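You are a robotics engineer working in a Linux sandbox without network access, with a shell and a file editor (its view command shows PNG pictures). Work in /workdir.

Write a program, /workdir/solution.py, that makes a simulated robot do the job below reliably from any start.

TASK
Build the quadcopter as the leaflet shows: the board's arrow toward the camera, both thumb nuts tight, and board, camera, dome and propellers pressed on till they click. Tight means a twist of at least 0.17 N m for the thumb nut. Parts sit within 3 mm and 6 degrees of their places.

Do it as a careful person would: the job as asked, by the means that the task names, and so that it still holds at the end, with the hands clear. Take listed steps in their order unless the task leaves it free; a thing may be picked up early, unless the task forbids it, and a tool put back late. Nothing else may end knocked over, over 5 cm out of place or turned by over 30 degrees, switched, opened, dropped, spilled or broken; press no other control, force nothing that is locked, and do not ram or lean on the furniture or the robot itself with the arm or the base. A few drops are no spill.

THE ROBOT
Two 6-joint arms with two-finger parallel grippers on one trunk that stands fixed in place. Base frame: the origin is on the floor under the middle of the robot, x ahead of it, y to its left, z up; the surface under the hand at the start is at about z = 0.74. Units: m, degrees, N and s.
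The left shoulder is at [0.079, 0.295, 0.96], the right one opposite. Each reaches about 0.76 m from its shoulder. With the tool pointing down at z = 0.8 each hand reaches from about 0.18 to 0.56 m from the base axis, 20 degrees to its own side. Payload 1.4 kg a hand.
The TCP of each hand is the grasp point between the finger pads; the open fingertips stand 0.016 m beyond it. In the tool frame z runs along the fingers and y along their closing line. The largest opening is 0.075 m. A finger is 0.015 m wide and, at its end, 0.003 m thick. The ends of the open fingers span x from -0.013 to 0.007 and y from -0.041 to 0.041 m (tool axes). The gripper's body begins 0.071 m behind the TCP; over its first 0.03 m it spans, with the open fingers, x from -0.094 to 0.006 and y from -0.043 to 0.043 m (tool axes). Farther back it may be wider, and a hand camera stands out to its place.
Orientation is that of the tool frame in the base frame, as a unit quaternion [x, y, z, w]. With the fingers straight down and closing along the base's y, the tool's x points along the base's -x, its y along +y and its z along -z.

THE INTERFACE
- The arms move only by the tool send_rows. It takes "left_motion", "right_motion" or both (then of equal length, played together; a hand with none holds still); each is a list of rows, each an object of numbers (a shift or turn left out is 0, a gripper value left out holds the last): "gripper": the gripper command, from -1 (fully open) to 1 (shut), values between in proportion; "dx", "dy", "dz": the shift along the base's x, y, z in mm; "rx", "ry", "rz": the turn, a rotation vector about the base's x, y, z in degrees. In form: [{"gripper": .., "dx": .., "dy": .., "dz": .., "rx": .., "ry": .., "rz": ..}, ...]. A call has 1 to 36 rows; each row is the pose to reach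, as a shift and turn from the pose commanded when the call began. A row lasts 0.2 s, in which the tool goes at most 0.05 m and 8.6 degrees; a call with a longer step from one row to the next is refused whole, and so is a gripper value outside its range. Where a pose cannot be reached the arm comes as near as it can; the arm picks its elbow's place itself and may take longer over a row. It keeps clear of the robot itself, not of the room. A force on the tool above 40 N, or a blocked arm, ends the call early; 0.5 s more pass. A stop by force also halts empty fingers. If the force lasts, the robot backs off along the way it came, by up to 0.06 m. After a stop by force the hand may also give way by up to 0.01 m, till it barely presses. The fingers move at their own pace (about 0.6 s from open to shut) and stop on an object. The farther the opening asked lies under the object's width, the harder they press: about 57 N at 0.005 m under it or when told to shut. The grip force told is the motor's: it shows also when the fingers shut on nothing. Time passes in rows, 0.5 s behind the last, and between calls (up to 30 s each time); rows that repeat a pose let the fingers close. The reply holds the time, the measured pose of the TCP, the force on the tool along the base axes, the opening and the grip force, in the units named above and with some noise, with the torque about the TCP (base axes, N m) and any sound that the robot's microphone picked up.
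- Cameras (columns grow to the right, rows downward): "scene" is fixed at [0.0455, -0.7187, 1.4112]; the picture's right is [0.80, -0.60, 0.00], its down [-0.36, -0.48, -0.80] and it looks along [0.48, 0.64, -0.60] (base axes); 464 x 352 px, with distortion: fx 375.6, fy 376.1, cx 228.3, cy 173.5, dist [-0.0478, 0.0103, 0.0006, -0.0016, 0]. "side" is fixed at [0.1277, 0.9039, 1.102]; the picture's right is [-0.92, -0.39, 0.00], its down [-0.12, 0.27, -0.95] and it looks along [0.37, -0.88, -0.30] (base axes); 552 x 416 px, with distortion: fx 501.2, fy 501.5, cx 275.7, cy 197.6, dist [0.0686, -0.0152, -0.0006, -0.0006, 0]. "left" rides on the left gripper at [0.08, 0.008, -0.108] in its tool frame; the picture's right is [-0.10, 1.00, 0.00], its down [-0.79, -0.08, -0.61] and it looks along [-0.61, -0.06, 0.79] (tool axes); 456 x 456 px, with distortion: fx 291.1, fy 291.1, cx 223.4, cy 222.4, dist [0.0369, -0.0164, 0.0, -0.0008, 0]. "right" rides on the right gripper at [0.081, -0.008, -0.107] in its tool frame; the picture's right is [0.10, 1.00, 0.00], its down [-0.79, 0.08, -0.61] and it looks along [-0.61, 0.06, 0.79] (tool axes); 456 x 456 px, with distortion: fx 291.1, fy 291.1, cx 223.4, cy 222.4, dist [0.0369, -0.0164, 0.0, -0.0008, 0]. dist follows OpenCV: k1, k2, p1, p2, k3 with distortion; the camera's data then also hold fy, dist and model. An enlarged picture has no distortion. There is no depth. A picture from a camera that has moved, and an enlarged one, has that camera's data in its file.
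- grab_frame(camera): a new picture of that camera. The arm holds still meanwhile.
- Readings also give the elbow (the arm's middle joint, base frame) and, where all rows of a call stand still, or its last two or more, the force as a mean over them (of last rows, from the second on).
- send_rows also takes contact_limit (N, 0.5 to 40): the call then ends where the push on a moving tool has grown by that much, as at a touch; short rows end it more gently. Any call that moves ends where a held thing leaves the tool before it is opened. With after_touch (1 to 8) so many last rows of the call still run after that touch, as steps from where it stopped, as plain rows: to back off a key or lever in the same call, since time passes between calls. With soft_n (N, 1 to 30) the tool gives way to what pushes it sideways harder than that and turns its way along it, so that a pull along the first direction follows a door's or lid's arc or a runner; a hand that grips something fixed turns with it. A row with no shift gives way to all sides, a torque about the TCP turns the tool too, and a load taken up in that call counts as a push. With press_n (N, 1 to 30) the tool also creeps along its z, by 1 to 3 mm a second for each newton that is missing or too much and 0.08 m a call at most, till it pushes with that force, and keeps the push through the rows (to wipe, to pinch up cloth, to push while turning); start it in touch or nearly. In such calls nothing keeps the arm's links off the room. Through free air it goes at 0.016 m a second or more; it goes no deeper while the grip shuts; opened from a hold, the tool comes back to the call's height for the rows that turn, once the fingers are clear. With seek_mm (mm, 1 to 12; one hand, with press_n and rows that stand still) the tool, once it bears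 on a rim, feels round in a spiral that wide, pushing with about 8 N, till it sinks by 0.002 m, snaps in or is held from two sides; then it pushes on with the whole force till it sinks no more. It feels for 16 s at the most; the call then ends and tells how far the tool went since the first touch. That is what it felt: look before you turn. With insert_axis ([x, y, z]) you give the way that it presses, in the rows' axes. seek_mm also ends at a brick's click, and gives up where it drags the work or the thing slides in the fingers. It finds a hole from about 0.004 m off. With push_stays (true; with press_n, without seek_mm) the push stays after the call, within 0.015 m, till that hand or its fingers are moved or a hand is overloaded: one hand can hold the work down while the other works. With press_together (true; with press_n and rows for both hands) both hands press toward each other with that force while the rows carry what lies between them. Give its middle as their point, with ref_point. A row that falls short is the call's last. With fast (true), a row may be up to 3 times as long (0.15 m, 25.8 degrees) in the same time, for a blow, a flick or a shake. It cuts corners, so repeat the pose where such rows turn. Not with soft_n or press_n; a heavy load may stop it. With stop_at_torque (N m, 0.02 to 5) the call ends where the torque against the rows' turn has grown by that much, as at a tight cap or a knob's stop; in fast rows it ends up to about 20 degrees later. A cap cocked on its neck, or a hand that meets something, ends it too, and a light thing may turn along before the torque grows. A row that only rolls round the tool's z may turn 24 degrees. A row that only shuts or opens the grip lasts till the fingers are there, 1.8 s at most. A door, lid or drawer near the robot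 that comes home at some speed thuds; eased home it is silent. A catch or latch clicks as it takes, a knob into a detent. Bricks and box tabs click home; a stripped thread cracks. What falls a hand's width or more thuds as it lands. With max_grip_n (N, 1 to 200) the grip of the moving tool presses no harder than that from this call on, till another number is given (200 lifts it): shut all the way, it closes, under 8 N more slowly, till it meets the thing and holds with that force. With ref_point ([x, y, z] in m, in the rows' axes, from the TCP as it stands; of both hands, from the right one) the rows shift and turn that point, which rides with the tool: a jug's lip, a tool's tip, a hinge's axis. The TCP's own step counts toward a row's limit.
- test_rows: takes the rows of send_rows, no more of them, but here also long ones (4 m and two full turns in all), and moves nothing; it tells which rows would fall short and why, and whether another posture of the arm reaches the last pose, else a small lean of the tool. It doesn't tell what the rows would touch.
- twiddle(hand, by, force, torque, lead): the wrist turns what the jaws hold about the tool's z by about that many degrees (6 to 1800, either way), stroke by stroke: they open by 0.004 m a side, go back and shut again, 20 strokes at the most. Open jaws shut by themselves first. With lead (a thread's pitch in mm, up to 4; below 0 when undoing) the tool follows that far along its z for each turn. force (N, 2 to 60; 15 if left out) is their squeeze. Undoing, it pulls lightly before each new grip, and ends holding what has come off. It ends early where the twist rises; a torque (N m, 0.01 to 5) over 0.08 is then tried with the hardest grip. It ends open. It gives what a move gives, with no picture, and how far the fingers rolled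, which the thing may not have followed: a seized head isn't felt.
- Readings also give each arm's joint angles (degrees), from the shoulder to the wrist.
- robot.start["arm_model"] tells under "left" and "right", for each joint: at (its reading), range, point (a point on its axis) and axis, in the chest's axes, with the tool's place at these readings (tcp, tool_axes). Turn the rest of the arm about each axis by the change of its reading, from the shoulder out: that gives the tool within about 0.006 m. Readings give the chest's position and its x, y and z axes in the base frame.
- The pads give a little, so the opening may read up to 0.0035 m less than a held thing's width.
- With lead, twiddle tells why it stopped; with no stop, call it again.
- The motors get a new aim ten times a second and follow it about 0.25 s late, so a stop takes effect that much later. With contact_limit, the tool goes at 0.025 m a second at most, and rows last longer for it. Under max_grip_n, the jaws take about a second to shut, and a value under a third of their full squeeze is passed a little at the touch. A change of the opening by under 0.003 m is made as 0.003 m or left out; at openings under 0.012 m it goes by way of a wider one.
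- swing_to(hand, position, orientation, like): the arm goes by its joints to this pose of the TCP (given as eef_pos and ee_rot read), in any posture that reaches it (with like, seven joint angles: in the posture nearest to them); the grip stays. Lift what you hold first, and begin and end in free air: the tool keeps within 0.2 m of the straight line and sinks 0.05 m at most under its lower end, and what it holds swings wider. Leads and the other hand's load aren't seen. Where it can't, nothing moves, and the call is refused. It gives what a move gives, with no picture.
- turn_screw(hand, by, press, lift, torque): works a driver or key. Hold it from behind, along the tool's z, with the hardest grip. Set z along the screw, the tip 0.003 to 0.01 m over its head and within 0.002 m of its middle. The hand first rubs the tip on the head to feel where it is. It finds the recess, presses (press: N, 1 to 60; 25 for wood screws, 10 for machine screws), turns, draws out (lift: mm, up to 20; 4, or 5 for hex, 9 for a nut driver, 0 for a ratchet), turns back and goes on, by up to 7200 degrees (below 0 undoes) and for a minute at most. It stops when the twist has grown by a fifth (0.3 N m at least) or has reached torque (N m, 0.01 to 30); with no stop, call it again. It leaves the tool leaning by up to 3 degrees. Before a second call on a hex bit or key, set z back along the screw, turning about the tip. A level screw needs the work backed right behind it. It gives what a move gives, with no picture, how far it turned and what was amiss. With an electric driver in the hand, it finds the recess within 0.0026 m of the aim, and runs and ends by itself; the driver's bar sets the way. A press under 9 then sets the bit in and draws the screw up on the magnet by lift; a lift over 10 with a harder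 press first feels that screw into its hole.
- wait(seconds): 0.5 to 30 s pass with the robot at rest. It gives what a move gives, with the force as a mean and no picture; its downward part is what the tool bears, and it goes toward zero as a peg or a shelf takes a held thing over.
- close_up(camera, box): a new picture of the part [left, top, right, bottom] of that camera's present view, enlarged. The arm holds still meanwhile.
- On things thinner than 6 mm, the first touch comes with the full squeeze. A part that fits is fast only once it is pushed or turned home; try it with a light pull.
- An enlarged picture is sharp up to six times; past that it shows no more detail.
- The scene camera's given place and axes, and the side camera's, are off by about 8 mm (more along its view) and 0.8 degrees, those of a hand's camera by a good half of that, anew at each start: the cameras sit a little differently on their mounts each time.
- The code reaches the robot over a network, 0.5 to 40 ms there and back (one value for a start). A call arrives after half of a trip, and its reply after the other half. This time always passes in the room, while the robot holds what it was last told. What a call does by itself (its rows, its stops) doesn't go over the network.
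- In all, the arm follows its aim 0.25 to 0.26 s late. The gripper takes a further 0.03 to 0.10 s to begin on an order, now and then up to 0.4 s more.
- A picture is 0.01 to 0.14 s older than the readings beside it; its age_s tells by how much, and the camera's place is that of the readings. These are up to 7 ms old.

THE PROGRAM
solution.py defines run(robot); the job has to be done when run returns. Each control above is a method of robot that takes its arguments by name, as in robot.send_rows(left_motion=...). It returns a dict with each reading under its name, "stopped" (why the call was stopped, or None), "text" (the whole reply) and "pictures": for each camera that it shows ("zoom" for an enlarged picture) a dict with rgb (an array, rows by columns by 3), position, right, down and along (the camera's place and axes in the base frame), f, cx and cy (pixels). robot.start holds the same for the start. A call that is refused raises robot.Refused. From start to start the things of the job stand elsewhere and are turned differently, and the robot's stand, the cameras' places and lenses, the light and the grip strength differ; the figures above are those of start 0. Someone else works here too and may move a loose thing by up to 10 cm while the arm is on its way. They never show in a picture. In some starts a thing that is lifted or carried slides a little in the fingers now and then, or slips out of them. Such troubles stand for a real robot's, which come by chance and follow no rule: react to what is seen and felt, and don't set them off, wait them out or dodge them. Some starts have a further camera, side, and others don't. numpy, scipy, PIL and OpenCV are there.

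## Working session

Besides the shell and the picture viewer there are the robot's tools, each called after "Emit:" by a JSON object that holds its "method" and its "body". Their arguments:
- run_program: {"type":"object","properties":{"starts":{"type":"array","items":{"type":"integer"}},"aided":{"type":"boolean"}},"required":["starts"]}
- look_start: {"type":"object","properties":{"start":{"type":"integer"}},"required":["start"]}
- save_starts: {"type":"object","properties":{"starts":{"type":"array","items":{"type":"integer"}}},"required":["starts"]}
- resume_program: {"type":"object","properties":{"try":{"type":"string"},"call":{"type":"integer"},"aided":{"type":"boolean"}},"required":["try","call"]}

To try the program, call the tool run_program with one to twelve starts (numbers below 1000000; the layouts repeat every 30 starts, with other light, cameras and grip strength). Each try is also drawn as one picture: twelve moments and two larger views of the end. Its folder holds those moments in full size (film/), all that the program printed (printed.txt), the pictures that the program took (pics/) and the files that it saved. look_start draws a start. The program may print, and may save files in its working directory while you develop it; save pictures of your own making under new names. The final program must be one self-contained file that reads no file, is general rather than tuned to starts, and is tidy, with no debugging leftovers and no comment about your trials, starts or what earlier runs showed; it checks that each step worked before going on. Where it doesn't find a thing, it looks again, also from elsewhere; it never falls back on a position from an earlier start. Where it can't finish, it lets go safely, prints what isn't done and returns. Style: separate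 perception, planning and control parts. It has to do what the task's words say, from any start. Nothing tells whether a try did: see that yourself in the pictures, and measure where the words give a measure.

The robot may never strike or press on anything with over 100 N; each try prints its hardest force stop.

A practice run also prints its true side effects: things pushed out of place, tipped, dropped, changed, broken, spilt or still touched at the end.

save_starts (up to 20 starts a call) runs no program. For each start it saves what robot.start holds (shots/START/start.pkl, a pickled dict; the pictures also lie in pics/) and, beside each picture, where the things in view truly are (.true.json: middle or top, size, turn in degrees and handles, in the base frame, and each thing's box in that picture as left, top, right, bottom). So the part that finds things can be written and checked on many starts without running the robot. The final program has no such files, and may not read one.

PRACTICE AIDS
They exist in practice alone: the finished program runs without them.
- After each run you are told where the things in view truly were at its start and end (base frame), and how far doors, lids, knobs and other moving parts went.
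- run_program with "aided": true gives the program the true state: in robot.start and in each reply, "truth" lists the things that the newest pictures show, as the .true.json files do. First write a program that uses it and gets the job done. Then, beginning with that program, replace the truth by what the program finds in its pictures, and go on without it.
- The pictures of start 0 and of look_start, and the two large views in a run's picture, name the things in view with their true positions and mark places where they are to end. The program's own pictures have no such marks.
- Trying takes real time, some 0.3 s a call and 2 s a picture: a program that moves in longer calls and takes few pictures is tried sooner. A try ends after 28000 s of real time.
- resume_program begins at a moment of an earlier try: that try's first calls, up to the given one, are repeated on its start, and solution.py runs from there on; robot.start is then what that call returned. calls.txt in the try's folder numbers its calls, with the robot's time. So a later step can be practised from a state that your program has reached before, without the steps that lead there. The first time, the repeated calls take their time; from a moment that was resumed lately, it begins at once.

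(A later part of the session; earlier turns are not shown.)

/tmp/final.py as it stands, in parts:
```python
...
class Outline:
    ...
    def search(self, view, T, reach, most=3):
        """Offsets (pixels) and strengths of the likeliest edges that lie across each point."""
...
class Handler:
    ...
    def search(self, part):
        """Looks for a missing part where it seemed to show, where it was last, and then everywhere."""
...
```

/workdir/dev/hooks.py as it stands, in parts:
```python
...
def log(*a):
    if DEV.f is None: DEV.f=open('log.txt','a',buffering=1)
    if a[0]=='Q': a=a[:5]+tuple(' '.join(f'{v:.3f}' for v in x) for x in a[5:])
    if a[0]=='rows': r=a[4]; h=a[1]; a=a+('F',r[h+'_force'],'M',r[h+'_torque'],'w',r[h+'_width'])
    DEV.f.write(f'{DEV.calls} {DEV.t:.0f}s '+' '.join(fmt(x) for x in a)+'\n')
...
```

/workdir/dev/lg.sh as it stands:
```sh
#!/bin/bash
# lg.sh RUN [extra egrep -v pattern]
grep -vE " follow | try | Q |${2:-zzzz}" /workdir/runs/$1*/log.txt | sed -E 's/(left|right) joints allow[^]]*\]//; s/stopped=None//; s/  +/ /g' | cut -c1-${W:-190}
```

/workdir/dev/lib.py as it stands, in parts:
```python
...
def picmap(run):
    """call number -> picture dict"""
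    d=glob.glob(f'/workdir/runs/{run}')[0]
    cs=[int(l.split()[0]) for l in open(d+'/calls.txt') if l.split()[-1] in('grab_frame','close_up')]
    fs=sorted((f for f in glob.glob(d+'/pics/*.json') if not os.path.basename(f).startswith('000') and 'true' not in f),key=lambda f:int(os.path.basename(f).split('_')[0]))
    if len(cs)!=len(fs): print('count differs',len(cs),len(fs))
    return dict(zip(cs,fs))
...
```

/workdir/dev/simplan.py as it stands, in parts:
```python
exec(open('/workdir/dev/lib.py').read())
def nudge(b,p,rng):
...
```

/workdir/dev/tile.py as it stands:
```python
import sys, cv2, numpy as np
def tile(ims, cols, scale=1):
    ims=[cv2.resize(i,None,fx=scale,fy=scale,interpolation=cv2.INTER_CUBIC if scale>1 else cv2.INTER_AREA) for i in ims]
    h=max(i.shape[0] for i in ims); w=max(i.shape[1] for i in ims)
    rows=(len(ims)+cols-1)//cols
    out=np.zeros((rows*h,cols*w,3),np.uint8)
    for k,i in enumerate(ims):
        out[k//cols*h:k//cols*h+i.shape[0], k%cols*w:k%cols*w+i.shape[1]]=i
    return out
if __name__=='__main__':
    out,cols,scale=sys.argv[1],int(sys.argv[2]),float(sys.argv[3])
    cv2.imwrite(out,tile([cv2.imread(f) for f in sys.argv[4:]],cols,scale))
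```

```bash
cd /workdir; cat > dev/nuts.py <<'E'
import sys,glob,re
for d in sorted(glob.glob(f'/workdir/runs/{sys.argv[1]}_*')):
    L=[l.split() for l in open(d+'/log.txt') if re.search(r' (TURN|HOLDER|misfit purple) ',l)]; out=[]; cur=None
    for w in L:
        if w[2]=='HOLDER': cur=dict(t=[],h=[]); out.append(cur)
        elif cur is not None and w[2]=='TURN': cur['t'].append((float(w[4]),float(w[5])))
        elif cur is not None: cur['h'].append(' '.join(w[7:]).strip('[] ').split()[2])
    print(d[-3:],' | '.join(f"base {c['t'][-1][0]:.2f} last {[x[1] for x in c['t'][-5:]]} z {c['h'][-2:]}" for c in out if c['t']))
E
python3 dev/nuts.py 051; W=200 dev/lg.sh 051_start202 zzzz | grep -B3 -A1 "SETBACK the right" | cut -c1-230
```

```text
202 base 0.10 last [0.08, 0.18, 0.23, 0.31, 0.41] z ['-0.38', '6.81'] | base 0.09 last [0.13, 0.19, 0.18, 0.19, 0.38] z ['0.39', '1.04']
206 base 0.08 last [0.03, 0.1, 0.18, 0.28, 0.49] z ['-0.96', '6.42'] | base 0.08 last [0.26, 0.13, 0.19, 0.41, 0.35] z ['0.45', '0.59']
207 base 0.07 last [0.06, 0.07, 0.22, 0.31, 0.31] z ['0.11', '5.51'] | base 0.10 last [0.11, 0.19, 0.23, 0.32, 0.39] z ['-0.49', '0.84']
208 base 0.08 last [0.17, 0.09, 0.21, 0.27, 0.32] z ['-0.5', '5.85'] | base 0.09 last [0.19, 0.16, 0.2, 0.25, 0.37] z ['0.75', '0.58']
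209 base 0.09 last [0.21, 0.16, 0.23, 0.33, 0.38] z ['-0.22', '5.53'] | base 0.09 last [0.02, 0.19, 0.28, 0.25, 0.26] z ['0.59', '0.73']
210 base 0.08 last [0.15, 0.15, 0.24, 0.18, 0.41] z ['0.95', '6.54'] | base 0.07 last [0.15, 0.15, 0.26, 0.27, 0.26] z ['0.44', '0.48']
211 base 0.08 last [0.14, 0.13, 0.19, 0.29, 0.32] z ['-0.52', '6.27'] | base 0.09 last [0.17, 0.15, 0.14, 0.3, 0.35] z ['-0.11', '0.47']
212 base 0.10 last [0.01, 0.03, 0.21, 0.3, 0.33] z ['-0.13', '5.7'] | base 0.08 last [0.22, 0.13, 0.29, 0.25, 0.39] z ['1.03', '0.72']
213 base 0.07 last [0.0, 0.12, 0.17, 0.2, 0.42] z ['0.76', '6.2'] | base 0.08 last [0.08, 0.27, 0.2, 0.26, 0.32] z ['0.71', '0.03']
214 base 0.08 last [0.03, 0.1, 0.17, 0.33, 0.36] z ['0.57', '5.75'] | base 0.09 last [0.08, 0.14, 0.15, 0.26, 0.36] z ['0.41', '-0.05']
215 base 0.08 last [0.08, 0.17, 0.27, 0.2, 0.43] z ['-0.61', '6.61'] | base 0.11 last [0.2, 0.12, 0.19, 0.31, 0.28] z ['0.31', '0.94']
216 base 0.06 last [0.16, 0.15, 0.18, 0.29, 0.4] z ['-0.08', '6.39'] | base 0.08 last [0.11, 0.16, 0.23, 0.25, 0.29] z ['0.47', '1.15']
150 145s rows right 1 {} F [-0.1, 0.7, 2.2] M [-0.07, 0.0, -0.03] w 0.01
150 145s gripped grey hub 11.00 11.80
151 147s rows right 3 {} stopped=stopped in row 3 (right hand): the held thing left the tool; the commanded pose is now the measured one stopped in row 3 (right hand)=the held thing left the tool; the
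151 147s SETBACK the right hand was stopped
153 149s rows right 4 {} F [-10.6, -4.3, -4.3] M [0.0, -0.13, -0.02] w 0.07
--
1149 1165s rows right 1 {} F [0.9, 0.0, 1.2] M [0.08, -0.03, -0.05] w 0.04
1149 1165s gripped teal battery 36.50 36.70
1150 1166s rows right 3 {} stopped=stopped in row 3 (right hand): the held thing left the tool; the commanded pose is now the measured one stopped in row 3 (right hand)=the held thing left the tool; t
1150 1166s SETBACK the right hand was stopped
1152 1169s rows right 6 {} F [3.8, -1.1, -0.3] M [0.08, 0.03, 0.09] w 0.07
--
1162 1177s rows right 3 {} F [0.1, -0.5, -3.9] M [-0.03, -0.09, 0.04] w 0.04
1163 1177s held teal battery 0.83 271.00 [ 0.12 -0.37 -0.6 0.02 -0.2 -0.05] free 0.83 [ 0.13 -0.44 -0.7 -0. -0.21 -0.05]
1164 1179s rows right 10 {} stopped=stopped in row 5 (right hand): the held thing left the tool; the commanded pose is now the measured one heard=thud stopped in row 5 (right hand)=the held thing left
1164 1179s SETBACK the right hand was stopped on its way
1166 1180s rows right 3 {} F [0.4, 0.7, -2.2] M [0.01, -0.01, 0.09] w 0.07
```

```bash
cd /workdir; echo "sounds heard in runs 044-051:"; grep -ohE "heard=[a-z, ]+" runs/04[4-8]_*/log.txt runs/051_*/log.txt | awk '{print $1}' | sort | uniq -c; python3 dev/final.py /workdir/solution.py; cp solution.py /tmp/solution_052.py; grep -nE "log\(|show\(|checkpoint|open\(|pickle|imwrite|truth" solution.py
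```

```text
sounds heard in runs 044-051:
    387 heard=snap
      3 heard=thud
2510 lines
unused ['run']
undefined []
```

Emit:
{"method": "run_program", "body": {"starts": [217,218,219,220,221,222,223,224,225,226,227,228]}}

```text
start 217: the program ran to its end; ended at 1358 s after 1408 calls; force stops 0; side effects: none; picture: runs/052_start217/film.png
truly, at the start (base frame, m): quadcopter hub middle [0.516, 0.001, 0.773], turned -3.0 degrees; motor arm middle [0.344, -0.304, 0.765], turned 28.0 degrees; rotor guard middle [0.584, -0.249, 0.754], turned -88.0 degrees; motor arm middle [0.4, 0.151, 0.765], turned 104.0 degrees; rotor guard middle [0.618, 0.225, 0.754], turned 93.0 degrees; motor arm middle [0.479, 0.231, 0.765], turned 94.0 degrees; rotor guard middle [0.599, 0.338, 0.754], turned 89.0 degrees; motor arm middle [0.468, -0.265, 0.765], turned -85.0 degrees; rotor guard middle [0.542, -0.411, 0.754], turned 69.0 degrees; top plate middle [0.501, -0.148, 0.748], turned 0.0 degrees; flight battery middle [0.665, 0.088, 0.755], turned -172.0 degrees; kit propeller middle [0.355, -0.39, 0.748], turned 160.0 degrees; kit propeller middle [0.365, 0.301, 0.748], turned -156.0 degrees; kit propeller middle [0.468, 0.357, 0.748], turned -3.0 degrees; kit propeller middle [0.769, -0.384, 0.748], turned -99.0 degrees; control board middle [0.372, 0.055, 0.745], turned 71.0 degrees
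truly, at the end (base frame, m): quadcopter hub middle [0.365, -0.027, 0.773], turned -95.0 degrees; motor arm middle [0.3, -0.082, 0.766], turned -139.0 degrees; rotor guard middle [0.451, -0.123, 0.778], turned -47.0 degrees; motor arm middle [0.31, 0.038, 0.766], turned 131.0 degrees; rotor guard middle [0.28, 0.071, 0.778], turned 132.0 degrees; motor arm middle [0.429, 0.029, 0.766], turned 43.0 degrees; rotor guard middle [0.266, -0.11, 0.778], turned -140.0 degrees; motor arm middle [0.421, -0.09, 0.766], turned -47.0 degrees; rotor guard middle [0.461, 0.059, 0.778], turned 42.0 degrees; top plate middle [0.366, -0.027, 0.772], turned -95.0 degrees; flight battery middle [0.365, -0.026, 0.783], turned -95.0 degrees; kit propeller middle [0.276, -0.103, 0.791], turned -140.0 degrees; kit propeller middle [0.288, 0.062, 0.791], turned 132.0 degrees; kit propeller middle [0.452, 0.052, 0.791], turned 42.0 degrees; kit propeller middle [0.443, -0.114, 0.791], turned -47.0 degrees; control board middle [0.365, -0.027, 0.756], turned -95.0 degrees
Setback: the red camera is not where it was.
Setback: the white dome did not come along.
Setback: the white dome did not come along.
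Setback: the blue prop did not come along.
Setback: the blue prop did not come along.
Setback: the teal battery does not go in.

start 218: the program ran to its end; ended at 1303 s after 1300 calls; force stops 0; side effects: none; picture: runs/052_start218/film.png
truly, at the start (base frame, m): quadcopter hub middle [0.49, 0.254, 0.773], turned -99.0 degrees; motor arm middle [0.293, 0.083, 0.765], turned 84.0 degrees; rotor guard middle [0.585, 0.008, 0.754], turned -90.0 degrees; motor arm middle [0.336, 0.21, 0.765], turned -173.0 degrees; rotor guard middle [0.555, 0.47, 0.754], turned 96.0 degrees; motor arm middle [0.416, 0.542, 0.765], turned -102.0 degrees; rotor guard middle [0.57, 0.591, 0.754], turned 85.0 degrees; motor arm middle [0.443, -0.041, 0.765], turned 76.0 degrees; rotor guard middle [0.604, -0.121, 0.754], turned 5.0 degrees; top plate middle [0.457, 0.098, 0.748], turned 2.0 degrees; flight battery middle [0.612, 0.202, 0.755], turned -2.0 degrees; kit propeller middle [0.327, -0.101, 0.748], turned 177.0 degrees; kit propeller middle [0.338, 0.411, 0.748], turned -24.0 degrees; kit propeller middle [0.388, 0.634, 0.748], turned -6.0 degrees; kit propeller middle [0.484, -0.147, 0.748], turned 27.0 degrees; control board middle [0.424, 0.399, 0.745], turned -6.0 degrees
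truly, at the end (base frame, m): quadcopter hub middle [0.377, 0.019, 0.773], turned -92.0 degrees; motor arm middle [0.316, -0.041, 0.766], turned -134.0 degrees; rotor guard middle [0.285, -0.072, 0.778], turned -135.0 degrees; motor arm middle [0.32, 0.081, 0.766], turned 131.0 degrees; rotor guard middle [0.291, 0.115, 0.778], turned 131.0 degrees; motor arm middle [0.436, -0.042, 0.766], turned -44.0 degrees; rotor guard middle [0.468, -0.073, 0.778], turned -44.0 degrees; motor arm middle [0.439, 0.077, 0.766], turned 43.0 degrees; rotor guard middle [0.472, 0.107, 0.778], turned 42.0 degrees; top plate middle [0.376, 0.019, 0.772], turned 88.0 degrees; flight battery middle [0.376, 0.019, 0.783], turned 88.0 degrees; kit propeller middle [0.463, 0.099, 0.791], turned -138.0 degrees; kit propeller middle [0.298, 0.106, 0.791], turned -48.0 degrees; kit propeller middle [0.294, -0.064, 0.791], turned 44.0 degrees; kit propeller middle [0.46, -0.064, 0.791], turned -42.0 degrees; control board middle [0.377, 0.019, 0.756], turned -91.0 degrees

start 219: the program ran to its end; ended at 1125 s after 1166 calls; force stops 0; side effects: none; picture: runs/052_start219/film.png
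truly, at the start (base frame, m): quadcopter hub middle [0.497, 0.059, 0.773], turned -106.0 degrees; motor arm middle [0.33, -0.231, 0.765], turned 43.0 degrees; rotor guard middle [0.668, -0.179, 0.754], turned -71.0 degrees; motor arm middle [0.407, 0.241, 0.765], turned 82.0 degrees; rotor guard middle [0.599, 0.27, 0.754], turned 76.0 degrees; motor arm middle [0.484, 0.22, 0.765], turned 93.0 degrees; rotor guard middle [0.578, 0.392, 0.754], turned 90.0 degrees; motor arm middle [0.48, -0.25, 0.765], turned -100.0 degrees; rotor guard middle [0.72, -0.324, 0.754], turned 166.0 degrees; top plate middle [0.511, -0.093, 0.748], turned -6.0 degrees; flight battery middle [0.34, 0.098, 0.755], turned -56.0 degrees; kit propeller middle [0.379, -0.365, 0.748], turned 178.0 degrees; kit propeller middle [0.302, 0.265, 0.748], turned 172.0 degrees; kit propeller middle [0.339, 0.429, 0.748], turned 1.0 degrees; kit propeller middle [0.418, -0.278, 0.748], turned 92.0 degrees; control board middle [0.299, 0.347, 0.745], turned 104.0 degrees
truly, at the end (base frame, m): quadcopter hub middle [0.363, -0.024, 0.773], turned -94.0 degrees; motor arm middle [0.3, -0.08, 0.766], turned -138.0 degrees; rotor guard middle [0.451, -0.119, 0.778], turned -46.0 degrees; motor arm middle [0.307, 0.04, 0.766], turned 133.0 degrees; rotor guard middle [0.267, -0.11, 0.778], turned -137.0 degrees; motor arm middle [0.426, 0.033, 0.766], turned 43.0 degrees; rotor guard middle [0.459, 0.063, 0.778], turned 42.0 degrees; motor arm middle [0.42, -0.087, 0.766], turned -46.0 degrees; rotor guard middle [0.277, 0.072, 0.778], turned 133.0 degrees; top plate middle [0.364, -0.024, 0.772], turned -94.0 degrees; flight battery middle [0.364, -0.024, 0.783], turned -94.0 degrees; kit propeller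 middle [0.276, -0.102, 0.791], turned -138.0 degrees; kit propeller middle [0.285, 0.064, 0.791], turned 134.0 degrees; kit propeller middle [0.45, 0.055, 0.791], turned 42.0 degrees; kit propeller middle [0.443, -0.11, 0.791], turned -46.0 degrees; control board middle [0.363, -0.024, 0.756], turned -94.0 degrees

start 220: the program ran to its end; ended at 1127 s after 1124 calls; force stops 0; side effects: none; picture: runs/052_start220/film.png
truly, at the start (base frame, m): quadcopter hub middle [0.45, -0.015, 0.773], turned -90.0 degrees; motor arm middle [0.388, -0.265, 0.765], turned -90.0 degrees; rotor guard middle [0.513, -0.261, 0.754], turned -94.0 degrees; motor arm middle [0.286, 0.252, 0.765], turned -28.0 degrees; rotor guard middle [0.576, 0.17, 0.754], turned 110.0 degrees; motor arm middle [0.425, 0.237, 0.765], turned 90.0 degrees; rotor guard middle [0.572, 0.343, 0.754], turned -92.0 degrees; motor arm middle [0.414, -0.388, 0.765], turned 1.0 degrees; rotor guard middle [0.572, -0.381, 0.754], turned -87.0 degrees; top plate middle [0.455, -0.15, 0.748], turned 1.0 degrees; flight battery middle [0.614, 0.028, 0.755], turned -80.0 degrees; kit propeller middle [0.594, -0.118, 0.748], turned 74.0 degrees; kit propeller middle [0.27, 0.023, 0.748], turned -177.0 degrees; kit propeller middle [0.393, 0.33, 0.748], turned 10.0 degrees; kit propeller middle [0.272, -0.275, 0.748], turned -118.0 degrees; control board middle [0.284, -0.183, 0.745], turned 144.0 degrees
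truly, at the end (base frame, m): quadcopter hub middle [0.358, 0.004, 0.773], turned -94.0 degrees; motor arm middle [0.295, -0.052, 0.766], turned -137.0 degrees; rotor guard middle [0.262, -0.082, 0.778], turned -138.0 degrees; motor arm middle [0.302, 0.067, 0.766], turned 133.0 degrees; rotor guard middle [0.271, 0.1, 0.778], turned 133.0 degrees; motor arm middle [0.421, 0.061, 0.766], turned 44.0 degrees; rotor guard middle [0.454, 0.091, 0.778], turned 43.0 degrees; motor arm middle [0.415, -0.059, 0.766], turned -47.0 degrees; rotor guard middle [0.445, -0.091, 0.778], turned -47.0 degrees; top plate middle [0.358, 0.003, 0.772], turned -95.0 degrees; flight battery middle [0.358, 0.003, 0.783], turned -94.0 degrees; kit propeller middle [0.271, -0.074, 0.791], turned 42.0 degrees; kit propeller middle [0.28, 0.091, 0.791], turned 134.0 degrees; kit propeller middle [0.445, 0.083, 0.791], turned 43.0 degrees; kit propeller middle [0.438, -0.083, 0.791], turned 134.0 degrees; control board middle [0.358, 0.004, 0.756], turned -94.0 degrees

start 221: the program ran to its end; ended at 1113 s after 1129 calls; force stops 0; side effects: none; picture: runs/052_start221/film.png
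truly, at the start (base frame, m): quadcopter hub middle [0.467, -0.115, 0.773], turned -90.0 degrees; motor arm middle [0.269, -0.342, 0.765], turned -40.0 degrees; rotor guard middle [0.543, -0.354, 0.754], turned -87.0 degrees; motor arm middle [0.39, 0.107, 0.765], turned -179.0 degrees; rotor guard middle [0.577, 0.102, 0.754], turned -156.0 degrees; motor arm middle [0.266, 0.141, 0.765], turned 55.0 degrees; rotor guard middle [0.573, 0.24, 0.754], turned 97.0 degrees; motor arm middle [0.429, -0.377, 0.765], turned -77.0 degrees; rotor guard middle [0.553, -0.475, 0.754], turned -94.0 degrees; top plate middle [0.44, -0.25, 0.748], turned 0.0 degrees; flight battery middle [0.272, -0.215, 0.755], turned 159.0 degrees; kit propeller middle [0.311, -0.437, 0.748], turned -14.0 degrees; kit propeller middle [0.361, 0.002, 0.748], turned 166.0 degrees; kit propeller middle [0.472, 0.077, 0.748], turned -90.0 degrees; kit propeller middle [0.411, -0.503, 0.748], turned 7.0 degrees; control board middle [0.385, 0.226, 0.745], turned 156.0 degrees
truly, at the end (base frame, m): quadcopter hub middle [0.349, 0.039, 0.773], turned -95.0 degrees; motor arm middle [0.285, -0.016, 0.766], turned -138.0 degrees; rotor guard middle [0.435, -0.058, 0.778], turned -48.0 degrees; motor arm middle [0.294, 0.104, 0.766], turned 131.0 degrees; rotor guard middle [0.265, 0.137, 0.778], turned 131.0 degrees; motor arm middle [0.414, 0.094, 0.766], turned 42.0 degrees; rotor guard middle [0.447, 0.124, 0.778], turned 41.0 degrees; motor arm middle [0.405, -0.025, 0.766], turned -47.0 degrees; rotor guard middle [0.252, -0.046, 0.778], turned -138.0 degrees; top plate middle [0.35, 0.039, 0.772], turned -95.0 degrees; flight battery middle [0.349, 0.039, 0.783], turned 85.0 degrees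; kit propeller middle [0.261, -0.039, 0.791], turned 41.0 degrees; kit propeller middle [0.273, 0.128, 0.791], turned 132.0 degrees; kit propeller middle [0.438, 0.116, 0.791], turned 41.0 degrees; kit propeller middle [0.427, -0.049, 0.791], turned -47.0 degrees; control board middle [0.349, 0.039, 0.756], turned -96.0 degrees

start 222: the program ran to its end; ended at 1188 s after 1227 calls; force stops 0; side effects: none; picture: runs/052_start222/film.png
truly, at the start (base frame, m): quadcopter hub middle [0.5, 0.035, 0.773], turned -90.0 degrees; motor arm middle [0.321, -0.16, 0.765], turned -117.0 degrees; rotor guard middle [0.609, -0.171, 0.754], turned -92.0 degrees; motor arm middle [0.458, 0.304, 0.765], turned -71.0 degrees; rotor guard middle [0.607, 0.203, 0.754], turned 105.0 degrees; motor arm middle [0.353, 0.409, 0.765], turned 9.0 degrees; rotor guard middle [0.579, 0.341, 0.754], turned 105.0 degrees; motor arm middle [0.437, -0.257, 0.765], turned 137.0 degrees; rotor guard middle [0.652, -0.346, 0.754], turned 141.0 degrees; top plate middle [0.465, -0.096, 0.748], turned -1.0 degrees; flight battery middle [0.288, 0.029, 0.755], turned -153.0 degrees; kit propeller middle [0.356, -0.023, 0.748], turned -90.0 degrees; kit propeller middle [0.458, 0.189, 0.748], turned -138.0 degrees; kit propeller middle [0.321, 0.309, 0.748], turned 60.0 degrees; kit propeller middle [0.437, -0.35, 0.748], turned 8.0 degrees; control board middle [0.37, 0.096, 0.745], turned -137.0 degrees
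truly, at the end (base frame, m): quadcopter hub middle [0.361, 0.043, 0.773], turned -91.0 degrees; motor arm middle [0.3, -0.016, 0.766], turned -136.0 degrees; rotor guard middle [0.453, -0.047, 0.778], turned -43.0 degrees; motor arm middle [0.303, 0.105, 0.766], turned 132.0 degrees; rotor guard middle [0.273, 0.139, 0.778], turned 132.0 degrees; motor arm middle [0.422, 0.103, 0.766], turned 46.0 degrees; rotor guard middle [0.454, 0.134, 0.778], turned 45.0 degrees; motor arm middle [0.421, -0.017, 0.766], turned -44.0 degrees; rotor guard middle [0.269, -0.047, 0.778], turned -135.0 degrees; top plate middle [0.362, 0.043, 0.772], turned 89.0 degrees; flight battery middle [0.362, 0.043, 0.783], turned -91.0 degrees; kit propeller middle [0.277, -0.038, 0.791], turned -136.0 degrees; kit propeller middle [0.281, 0.13, 0.791], turned 133.0 degrees; kit propeller middle [0.445, 0.126, 0.791], turned 44.0 degrees; kit propeller middle [0.445, -0.039, 0.791], turned -42.0 degrees; control board middle [0.361, 0.043, 0.756], turned -92.0 degrees

start 223: the program ran to its end; ended at 1187 s after 1206 calls; force stops 0; side effects: none; picture: runs/052_start223/film.png
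truly, at the start (base frame, m): quadcopter hub middle [0.533, 0.03, 0.773], turned -92.0 degrees; motor arm middle [0.32, -0.214, 0.765], turned 142.0 degrees; rotor guard middle [0.632, -0.156, 0.754], turned -85.0 degrees; motor arm middle [0.366, 0.087, 0.765], turned 47.0 degrees; rotor guard middle [0.596, 0.194, 0.754], turned 71.0 degrees; motor arm middle [0.46, 0.3, 0.765], turned -132.0 degrees; rotor guard middle [0.703, 0.355, 0.754], turned 90.0 degrees; motor arm middle [0.441, -0.24, 0.765], turned -97.0 degrees; rotor guard middle [0.583, -0.289, 0.754], turned -70.0 degrees; top plate middle [0.459, -0.12, 0.748], turned -3.0 degrees; flight battery middle [0.331, 0.336, 0.755], turned 5.0 degrees; kit propeller middle [0.356, -0.334, 0.748], turned 99.0 degrees; kit propeller middle [0.546, 0.411, 0.748], turned 12.0 degrees; kit propeller middle [0.324, 0.422, 0.748], turned -178.0 degrees; kit propeller middle [0.446, -0.361, 0.748], turned 9.0 degrees; control board middle [0.435, 0.209, 0.745], turned -91.0 degrees
truly, at the end (base frame, m): quadcopter hub middle [0.379, 0.049, 0.773], turned -96.0 degrees; motor arm middle [0.314, -0.006, 0.766], turned -138.0 degrees; rotor guard middle [0.28, -0.035, 0.778], turned -138.0 degrees; motor arm middle [0.324, 0.114, 0.766], turned 131.0 degrees; rotor guard middle [0.477, 0.132, 0.778], turned 41.0 degrees; motor arm middle [0.444, 0.103, 0.766], turned 41.0 degrees; rotor guard middle [0.295, 0.148, 0.778], turned 131.0 degrees; motor arm middle [0.433, -0.016, 0.766], turned -48.0 degrees; rotor guard middle [0.463, -0.049, 0.778], turned -48.0 degrees; top plate middle [0.378, 0.049, 0.772], turned -96.0 degrees; flight battery middle [0.377, 0.049, 0.783], turned -96.0 degrees; kit propeller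 middle [0.289, -0.028, 0.791], turned 41.0 degrees; kit propeller middle [0.455, -0.04, 0.791], turned -48.0 degrees; kit propeller middle [0.468, 0.125, 0.791], turned -140.0 degrees; kit propeller middle [0.303, 0.139, 0.791], turned -47.0 degrees; control board middle [0.379, 0.049, 0.756], turned -96.0 degrees

start 224: the program ran to its end; ended at 1154 s after 1169 calls; force stops 0; side effects: none; picture: runs/052_start224/film.png
truly, at the start (base frame, m): quadcopter hub middle [0.446, -0.012, 0.773], turned -94.0 degrees; motor arm middle [0.291, -0.377, 0.765], turned 97.0 degrees; rotor guard middle [0.525, -0.268, 0.754], turned -89.0 degrees; motor arm middle [0.404, 0.107, 0.765], turned -5.0 degrees; rotor guard middle [0.536, 0.214, 0.754], turned 83.0 degrees; motor arm middle [0.396, 0.253, 0.765], turned 90.0 degrees; rotor guard middle [0.524, 0.347, 0.754], turned 79.0 degrees; motor arm middle [0.416, -0.277, 0.765], turned -95.0 degrees; rotor guard middle [0.594, -0.379, 0.754], turned 91.0 degrees; top plate middle [0.44, -0.15, 0.748], turned 0.0 degrees; flight battery middle [0.267, -0.026, 0.755], turned -55.0 degrees; kit propeller middle [0.317, -0.209, 0.748], turned -81.0 degrees; kit propeller middle [0.293, 0.259, 0.748], turned 82.0 degrees; kit propeller middle [0.352, 0.364, 0.748], turned -9.0 degrees; kit propeller middle [0.49, -0.391, 0.748], turned -73.0 degrees; control board middle [0.502, 0.104, 0.745], turned -104.0 degrees
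truly, at the end (base frame, m): quadcopter hub middle [0.363, 0.001, 0.773], turned -93.0 degrees; motor arm middle [0.3, -0.057, 0.766], turned -136.0 degrees; rotor guard middle [0.268, -0.088, 0.778], turned -136.0 degrees; motor arm middle [0.306, 0.063, 0.766], turned 134.0 degrees; rotor guard middle [0.275, 0.096, 0.778], turned 133.0 degrees; motor arm middle [0.425, 0.058, 0.766], turned 44.0 degrees; rotor guard middle [0.457, 0.089, 0.778], turned 44.0 degrees; motor arm middle [0.42, -0.062, 0.766], turned -46.0 degrees; rotor guard middle [0.451, -0.094, 0.778], turned -46.0 degrees; top plate middle [0.362, 0.001, 0.772], turned -94.0 degrees; flight battery middle [0.361, 0.0, 0.783], turned -94.0 degrees; kit propeller middle [0.277, -0.08, 0.791], turned -137.0 degrees; kit propeller middle [0.283, 0.087, 0.791], turned 134.0 degrees; kit propeller middle [0.449, 0.081, 0.791], turned 43.0 degrees; kit propeller middle [0.443, -0.085, 0.791], turned -45.0 degrees; control board middle [0.363, 0.001, 0.756], turned -94.0 degrees

start 225: the program ran to its end; ended at 1158 s after 1177 calls; force stops 0; side effects: none; picture: runs/052_start225/film.png
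truly, at the start (base frame, m): quadcopter hub middle [0.54, -0.061, 0.773], turned 77.0 degrees; motor arm middle [0.351, -0.306, 0.765], turned 115.0 degrees; rotor guard middle [0.585, -0.292, 0.754], turned -90.0 degrees; motor arm middle [0.367, 0.088, 0.765], turned 162.0 degrees; rotor guard middle [0.574, 0.165, 0.754], turned 2.0 degrees; motor arm middle [0.484, 0.213, 0.765], turned 91.0 degrees; rotor guard middle [0.58, 0.291, 0.754], turned 90.0 degrees; motor arm middle [0.443, -0.328, 0.765], turned -85.0 degrees; rotor guard middle [0.773, -0.375, 0.754], turned -158.0 degrees; top plate middle [0.49, -0.2, 0.748], turned 0.0 degrees; flight battery middle [0.525, 0.064, 0.755], turned -84.0 degrees; kit propeller middle [0.421, -0.431, 0.748], turned -1.0 degrees; kit propeller middle [0.333, 0.23, 0.748], turned -171.0 degrees; kit propeller middle [0.418, 0.311, 0.748], turned -9.0 degrees; kit propeller middle [0.327, -0.179, 0.748], turned -57.0 degrees; control board middle [0.31, -0.058, 0.745], turned -109.0 degrees
truly, at the end (base frame, m): quadcopter hub middle [0.371, 0.032, 0.773], turned -94.0 degrees; motor arm middle [0.308, -0.024, 0.766], turned -138.0 degrees; rotor guard middle [0.458, -0.065, 0.778], turned -48.0 degrees; motor arm middle [0.315, 0.096, 0.766], turned 132.0 degrees; rotor guard middle [0.285, 0.129, 0.778], turned 132.0 degrees; motor arm middle [0.435, 0.089, 0.766], turned 43.0 degrees; rotor guard middle [0.468, 0.119, 0.778], turned 42.0 degrees; motor arm middle [0.428, -0.031, 0.766], turned -48.0 degrees; rotor guard middle [0.274, -0.054, 0.778], turned -138.0 degrees; top plate middle [0.372, 0.032, 0.772], turned -95.0 degrees; flight battery middle [0.371, 0.032, 0.783], turned -94.0 degrees;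 kit propeller middle [0.284, -0.046, 0.791], turned 41.0 degrees; kit propeller middle [0.293, 0.12, 0.791], turned 133.0 degrees; kit propeller middle [0.458, 0.111, 0.791], turned -138.0 degrees; kit propeller middle [0.45, -0.056, 0.791], turned -48.0 degrees; control board middle [0.371, 0.032, 0.756], turned -94.0 degrees

start 226: the program ran to its end; ended at 1229 s after 1251 calls; force stops 0; side effects: none; picture: runs/052_start226/film.png
truly, at the start (base frame, m): quadcopter hub middle [0.502, 0.109, 0.773], turned -78.0 degrees; motor arm middle [0.333, -0.18, 0.765], turned -67.0 degrees; rotor guard middle [0.608, -0.11, 0.754], turned -91.0 degrees; motor arm middle [0.338, 0.349, 0.765], turned -65.0 degrees; rotor guard middle [0.587, 0.311, 0.754], turned 90.0 degrees; motor arm middle [0.468, 0.385, 0.765], turned 115.0 degrees; rotor guard middle [0.615, 0.443, 0.754], turned 82.0 degrees; motor arm middle [0.421, -0.173, 0.765], turned -77.0 degrees; rotor guard middle [0.688, -0.249, 0.754], turned 96.0 degrees; top plate middle [0.482, -0.046, 0.748], turned 0.0 degrees; flight battery middle [0.335, 0.221, 0.755], turned -114.0 degrees; kit propeller middle [0.428, -0.292, 0.748], turned -22.0 degrees; kit propeller middle [0.563, 0.232, 0.748], turned -8.0 degrees; kit propeller middle [0.423, 0.485, 0.748], turned 4.0 degrees; kit propeller middle [0.528, -0.211, 0.748], turned -7.0 degrees; control board middle [0.664, 0.103, 0.745], turned -168.0 degrees
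truly, at the end (base frame, m): quadcopter hub middle [0.368, 0.037, 0.773], turned -93.0 degrees; motor arm middle [0.305, -0.02, 0.765], turned -137.0 degrees; rotor guard middle [0.457, -0.057, 0.778], turned -46.0 degrees; motor arm middle [0.312, 0.1, 0.766], turned 130.0 degrees; rotor guard middle [0.462, 0.126, 0.778], turned 44.0 degrees; motor arm middle [0.43, 0.094, 0.766], turned 44.0 degrees; rotor guard middle [0.283, 0.135, 0.778], turned 130.0 degrees; motor arm middle [0.425, -0.025, 0.765], turned -46.0 degrees; rotor guard middle [0.272, -0.051, 0.778], turned -137.0 degrees; top plate middle [0.368, 0.036, 0.772], turned 87.0 degrees; flight battery middle [0.368, 0.037, 0.783], turned -94.0 degrees; kit propeller middle [0.281, -0.042, 0.791], turned -138.0 degrees; kit propeller middle [0.291, 0.125, 0.791], turned -49.0 degrees; kit propeller middle [0.453, 0.117, 0.791], turned 43.0 degrees; kit propeller middle [0.448, -0.049, 0.791], turned 136.0 degrees; control board middle [0.368, 0.037, 0.756], turned -94.0 degrees
Setback: the black plate is not where it was.
Setback: the left hand was stopped.
Setback: the left hand was stopped.

start 227: the program ran to its end; ended at 1285 s after 1386 calls; force stops 1, the hardest at 40 N; side effects: none; picture: runs/052_start227/film.png
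truly, at the start (base frame, m): quadcopter hub middle [0.5, -0.015, 0.773], turned -90.0 degrees; motor arm middle [0.329, -0.239, 0.765], turned -151.0 degrees; rotor guard middle [0.62, -0.234, 0.754], turned -77.0 degrees; motor arm middle [0.397, 0.229, 0.765], turned 78.0 degrees; rotor guard middle [0.594, 0.22, 0.754], turned 87.0 degrees; motor arm middle [0.469, 0.22, 0.765], turned 91.0 degrees; rotor guard middle [0.609, 0.346, 0.754], turned 75.0 degrees; motor arm middle [0.466, -0.274, 0.765], turned 97.0 degrees; rotor guard middle [0.641, -0.38, 0.754], turned 128.0 degrees; top plate middle [0.49, -0.15, 0.748], turned 0.0 degrees; flight battery middle [0.536, 0.112, 0.755], turned 120.0 degrees; kit propeller middle [0.297, -0.019, 0.748], turned -103.0 degrees; kit propeller middle [0.46, 0.359, 0.748], turned 27.0 degrees; kit propeller middle [0.323, 0.29, 0.748], turned 88.0 degrees; kit propeller middle [0.372, -0.344, 0.748], turned 19.0 degrees; control board middle [0.309, 0.172, 0.745], turned -79.0 degrees
truly, at the end (base frame, m): quadcopter hub middle [0.371, -0.047, 0.773], turned -93.0 degrees; motor arm middle [0.309, -0.105, 0.766], turned -136.0 degrees; rotor guard middle [0.46, -0.141, 0.778], turned -46.0 degrees; motor arm middle [0.316, 0.017, 0.766], turned 131.0 degrees; rotor guard middle [0.468, 0.04, 0.778], turned 42.0 degrees; motor arm middle [0.435, 0.01, 0.766], turned 43.0 degrees; rotor guard middle [0.286, 0.051, 0.778], turned 131.0 degrees; motor arm middle [0.429, -0.109, 0.766], turned -47.0 degrees; rotor guard middle [0.277, -0.136, 0.778], turned -136.0 degrees; top plate middle [0.371, -0.047, 0.772], turned -93.0 degrees; flight battery middle [0.37, -0.046, 0.783], turned 87.0 degrees; kit propeller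 middle [0.286, -0.127, 0.791], turned -137.0 degrees; kit propeller middle [0.294, 0.042, 0.791], turned -48.0 degrees; kit propeller middle [0.459, 0.032, 0.791], turned 41.0 degrees; kit propeller middle [0.451, -0.133, 0.791], turned -46.0 degrees; control board middle [0.371, -0.047, 0.756], turned -93.0 degrees
Setback: the teal battery does not go in.

start 228: the program ran to its end; ended at 1225 s after 1255 calls; force stops 0; side effects: none; picture: runs/052_start228/film.png
truly, at the start (base frame, m): quadcopter hub middle [0.475, 0.105, 0.773], turned -100.0 degrees; motor arm middle [0.456, -0.187, 0.765], turned -152.0 degrees; rotor guard middle [0.615, -0.118, 0.754], turned -180.0 degrees; motor arm middle [0.42, 0.252, 0.765], turned 1.0 degrees; rotor guard middle [0.587, 0.308, 0.754], turned 91.0 degrees; motor arm middle [0.314, 0.176, 0.765], turned 97.0 degrees; rotor guard middle [0.576, 0.447, 0.754], turned 101.0 degrees; motor arm middle [0.32, -0.169, 0.765], turned -120.0 degrees; rotor guard middle [0.653, -0.255, 0.754], turned -10.0 degrees; top plate middle [0.486, -0.051, 0.748], turned -4.0 degrees; flight battery middle [0.612, 0.164, 0.755], turned -145.0 degrees; kit propeller middle [0.317, 0.036, 0.748], turned -176.0 degrees; kit propeller middle [0.429, 0.334, 0.748], turned 146.0 degrees; kit propeller middle [0.711, 0.354, 0.748], turned 69.0 degrees; kit propeller middle [0.386, -0.297, 0.748], turned -163.0 degrees; control board middle [0.338, -0.02, 0.745], turned -178.0 degrees
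truly, at the end (base frame, m): quadcopter hub middle [0.367, 0.003, 0.773], turned -95.0 degrees; motor arm middle [0.303, -0.053, 0.766], turned -137.0 degrees; rotor guard middle [0.283, 0.101, 0.778], turned 131.0 degrees; motor arm middle [0.312, 0.068, 0.766], turned 130.0 degrees; rotor guard middle [0.464, 0.089, 0.778], turned 42.0 degrees; motor arm middle [0.431, 0.059, 0.766], turned 42.0 degrees; rotor guard middle [0.27, -0.083, 0.778], turned -138.0 degrees; motor arm middle [0.423, -0.06, 0.766], turned -47.0 degrees; rotor guard middle [0.453, -0.093, 0.778], turned -48.0 degrees; top plate middle [0.366, 0.004, 0.772], turned -95.0 degrees; flight battery middle [0.366, 0.004, 0.783], turned -94.0 degrees; kit propeller middle [0.455, 0.081, 0.791], turned -139.0 degrees; kit propeller middle [0.291, 0.093, 0.791], turned 132.0 degrees; kit propeller middle [0.279, -0.075, 0.791], turned 41.0 degrees; kit propeller middle [0.445, -0.084, 0.791], turned 133.0 degrees; control board middle [0.367, 0.003, 0.756], turned -95.0 degrees
Setback: the white arm is not where it was.
```

```bash
cd /workdir; export OMP_NUM_THREADS=1 OPENBLAS_NUM_THREADS=1; cat > /tmp/a.py <<'E'
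exec(open('/workdir/dev/lib.py').read())
rows=[]
for run in ('052_start227','052_start217','050_start201'):
    pm=picmap(run); cs=sorted(pm); teal=[]
    for c in cs:
        if 'zoom' in pm[c] and c>cs[-1]-420:
            im=cv2.imread(pm[c][:-4]+'png').astype(int); f=np.mean((im[...,0]>im[...,2]+25)&(im[...,1]>im[...,2]+25))
            if f>.05: teal.append(c)
    print(run,teal)
    pick=[teal[int(k)] for k in np.linspace(3,len(teal)-1,12)]
    ims=[]
    for c in pick:
        im=cv2.resize(cv2.imread(pm[c][:-4]+'png'),(260,260))[::-1,::-1].copy(); cv2.putText(im,f'{run[-3:]}:{c}',(4,16),0,.6,(0,255,255),2); ims.append(im)
    rows+=[np.hstack(ims[:6]),np.hstack(ims[6:])]
cv2.imwrite('v/a.png',np.vstack(rows))
E
python3 /tmp/a.py
```

```text
052_start227 [1033, 1035, 1039, 1134, 1136, 1140, 1165, 1167, 1171, 1175, 1176, 1179, 1181, 1183, 1186, 1188, 1191, 1193, 1196, 1198, 1201, 1203, 1206, 1208, 1211, 1213, 1216, 1218, 1221, 1223, 1226, 1228, 1231, 1233, 1236, 1238, 1241, 1243, 1246, 1248, 1251, 1253, 1256, 1258, 1264, 1266, 1273, 1275, 1279, 1283, 1284, 1287, 1289, 1291, 1294, 1296, 1299, 1301, 1304, 1306, 1309, 1311, 1314, 1316, 1319, 1321, 1324, 1327, 1331]
052_start217 [1106, 1108, 1169, 1188, 1190, 1222, 1224, 1228, 1232, 1233, 1236, 1238, 1240, 1243, 1245, 1248, 1250, 1253, 1255, 1258, 1260, 1263, 1265, 1268, 1270, 1273, 1275, 1278, 1280, 1283, 1285, 1288, 1290, 1293, 1295, 1298, 1300, 1303, 1305, 1308, 1310, 1313, 1315, 1321, 1323, 1330, 1332, 1336, 1340, 1341, 1344, 1346, 1349, 1353, 1387, 1388, 1391, 1393, 1396, 1404]
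050_start201 [958, 960, 964, 984, 1060, 1062, 1067, 1093, 1095, 1099, 1103, 1104, 1107, 1109, 1111, 1114, 1116, 1119, 1121, 1124, 1126, 1129, 1131, 1134, 1136, 1139, 1141, 1144, 1146, 1149, 1151, 1154, 1156, 1159, 1161, 1164, 1166, 1169, 1171, 1174, 1176, 1179, 1181, 1184, 1186, 1192, 1194, 1201, 1203, 1207, 1211, 1212, 1215, 1217, 1219, 1222, 1224, 1227, 1229, 1232, 1234, 1237, 1240, 1244, 1262]
```

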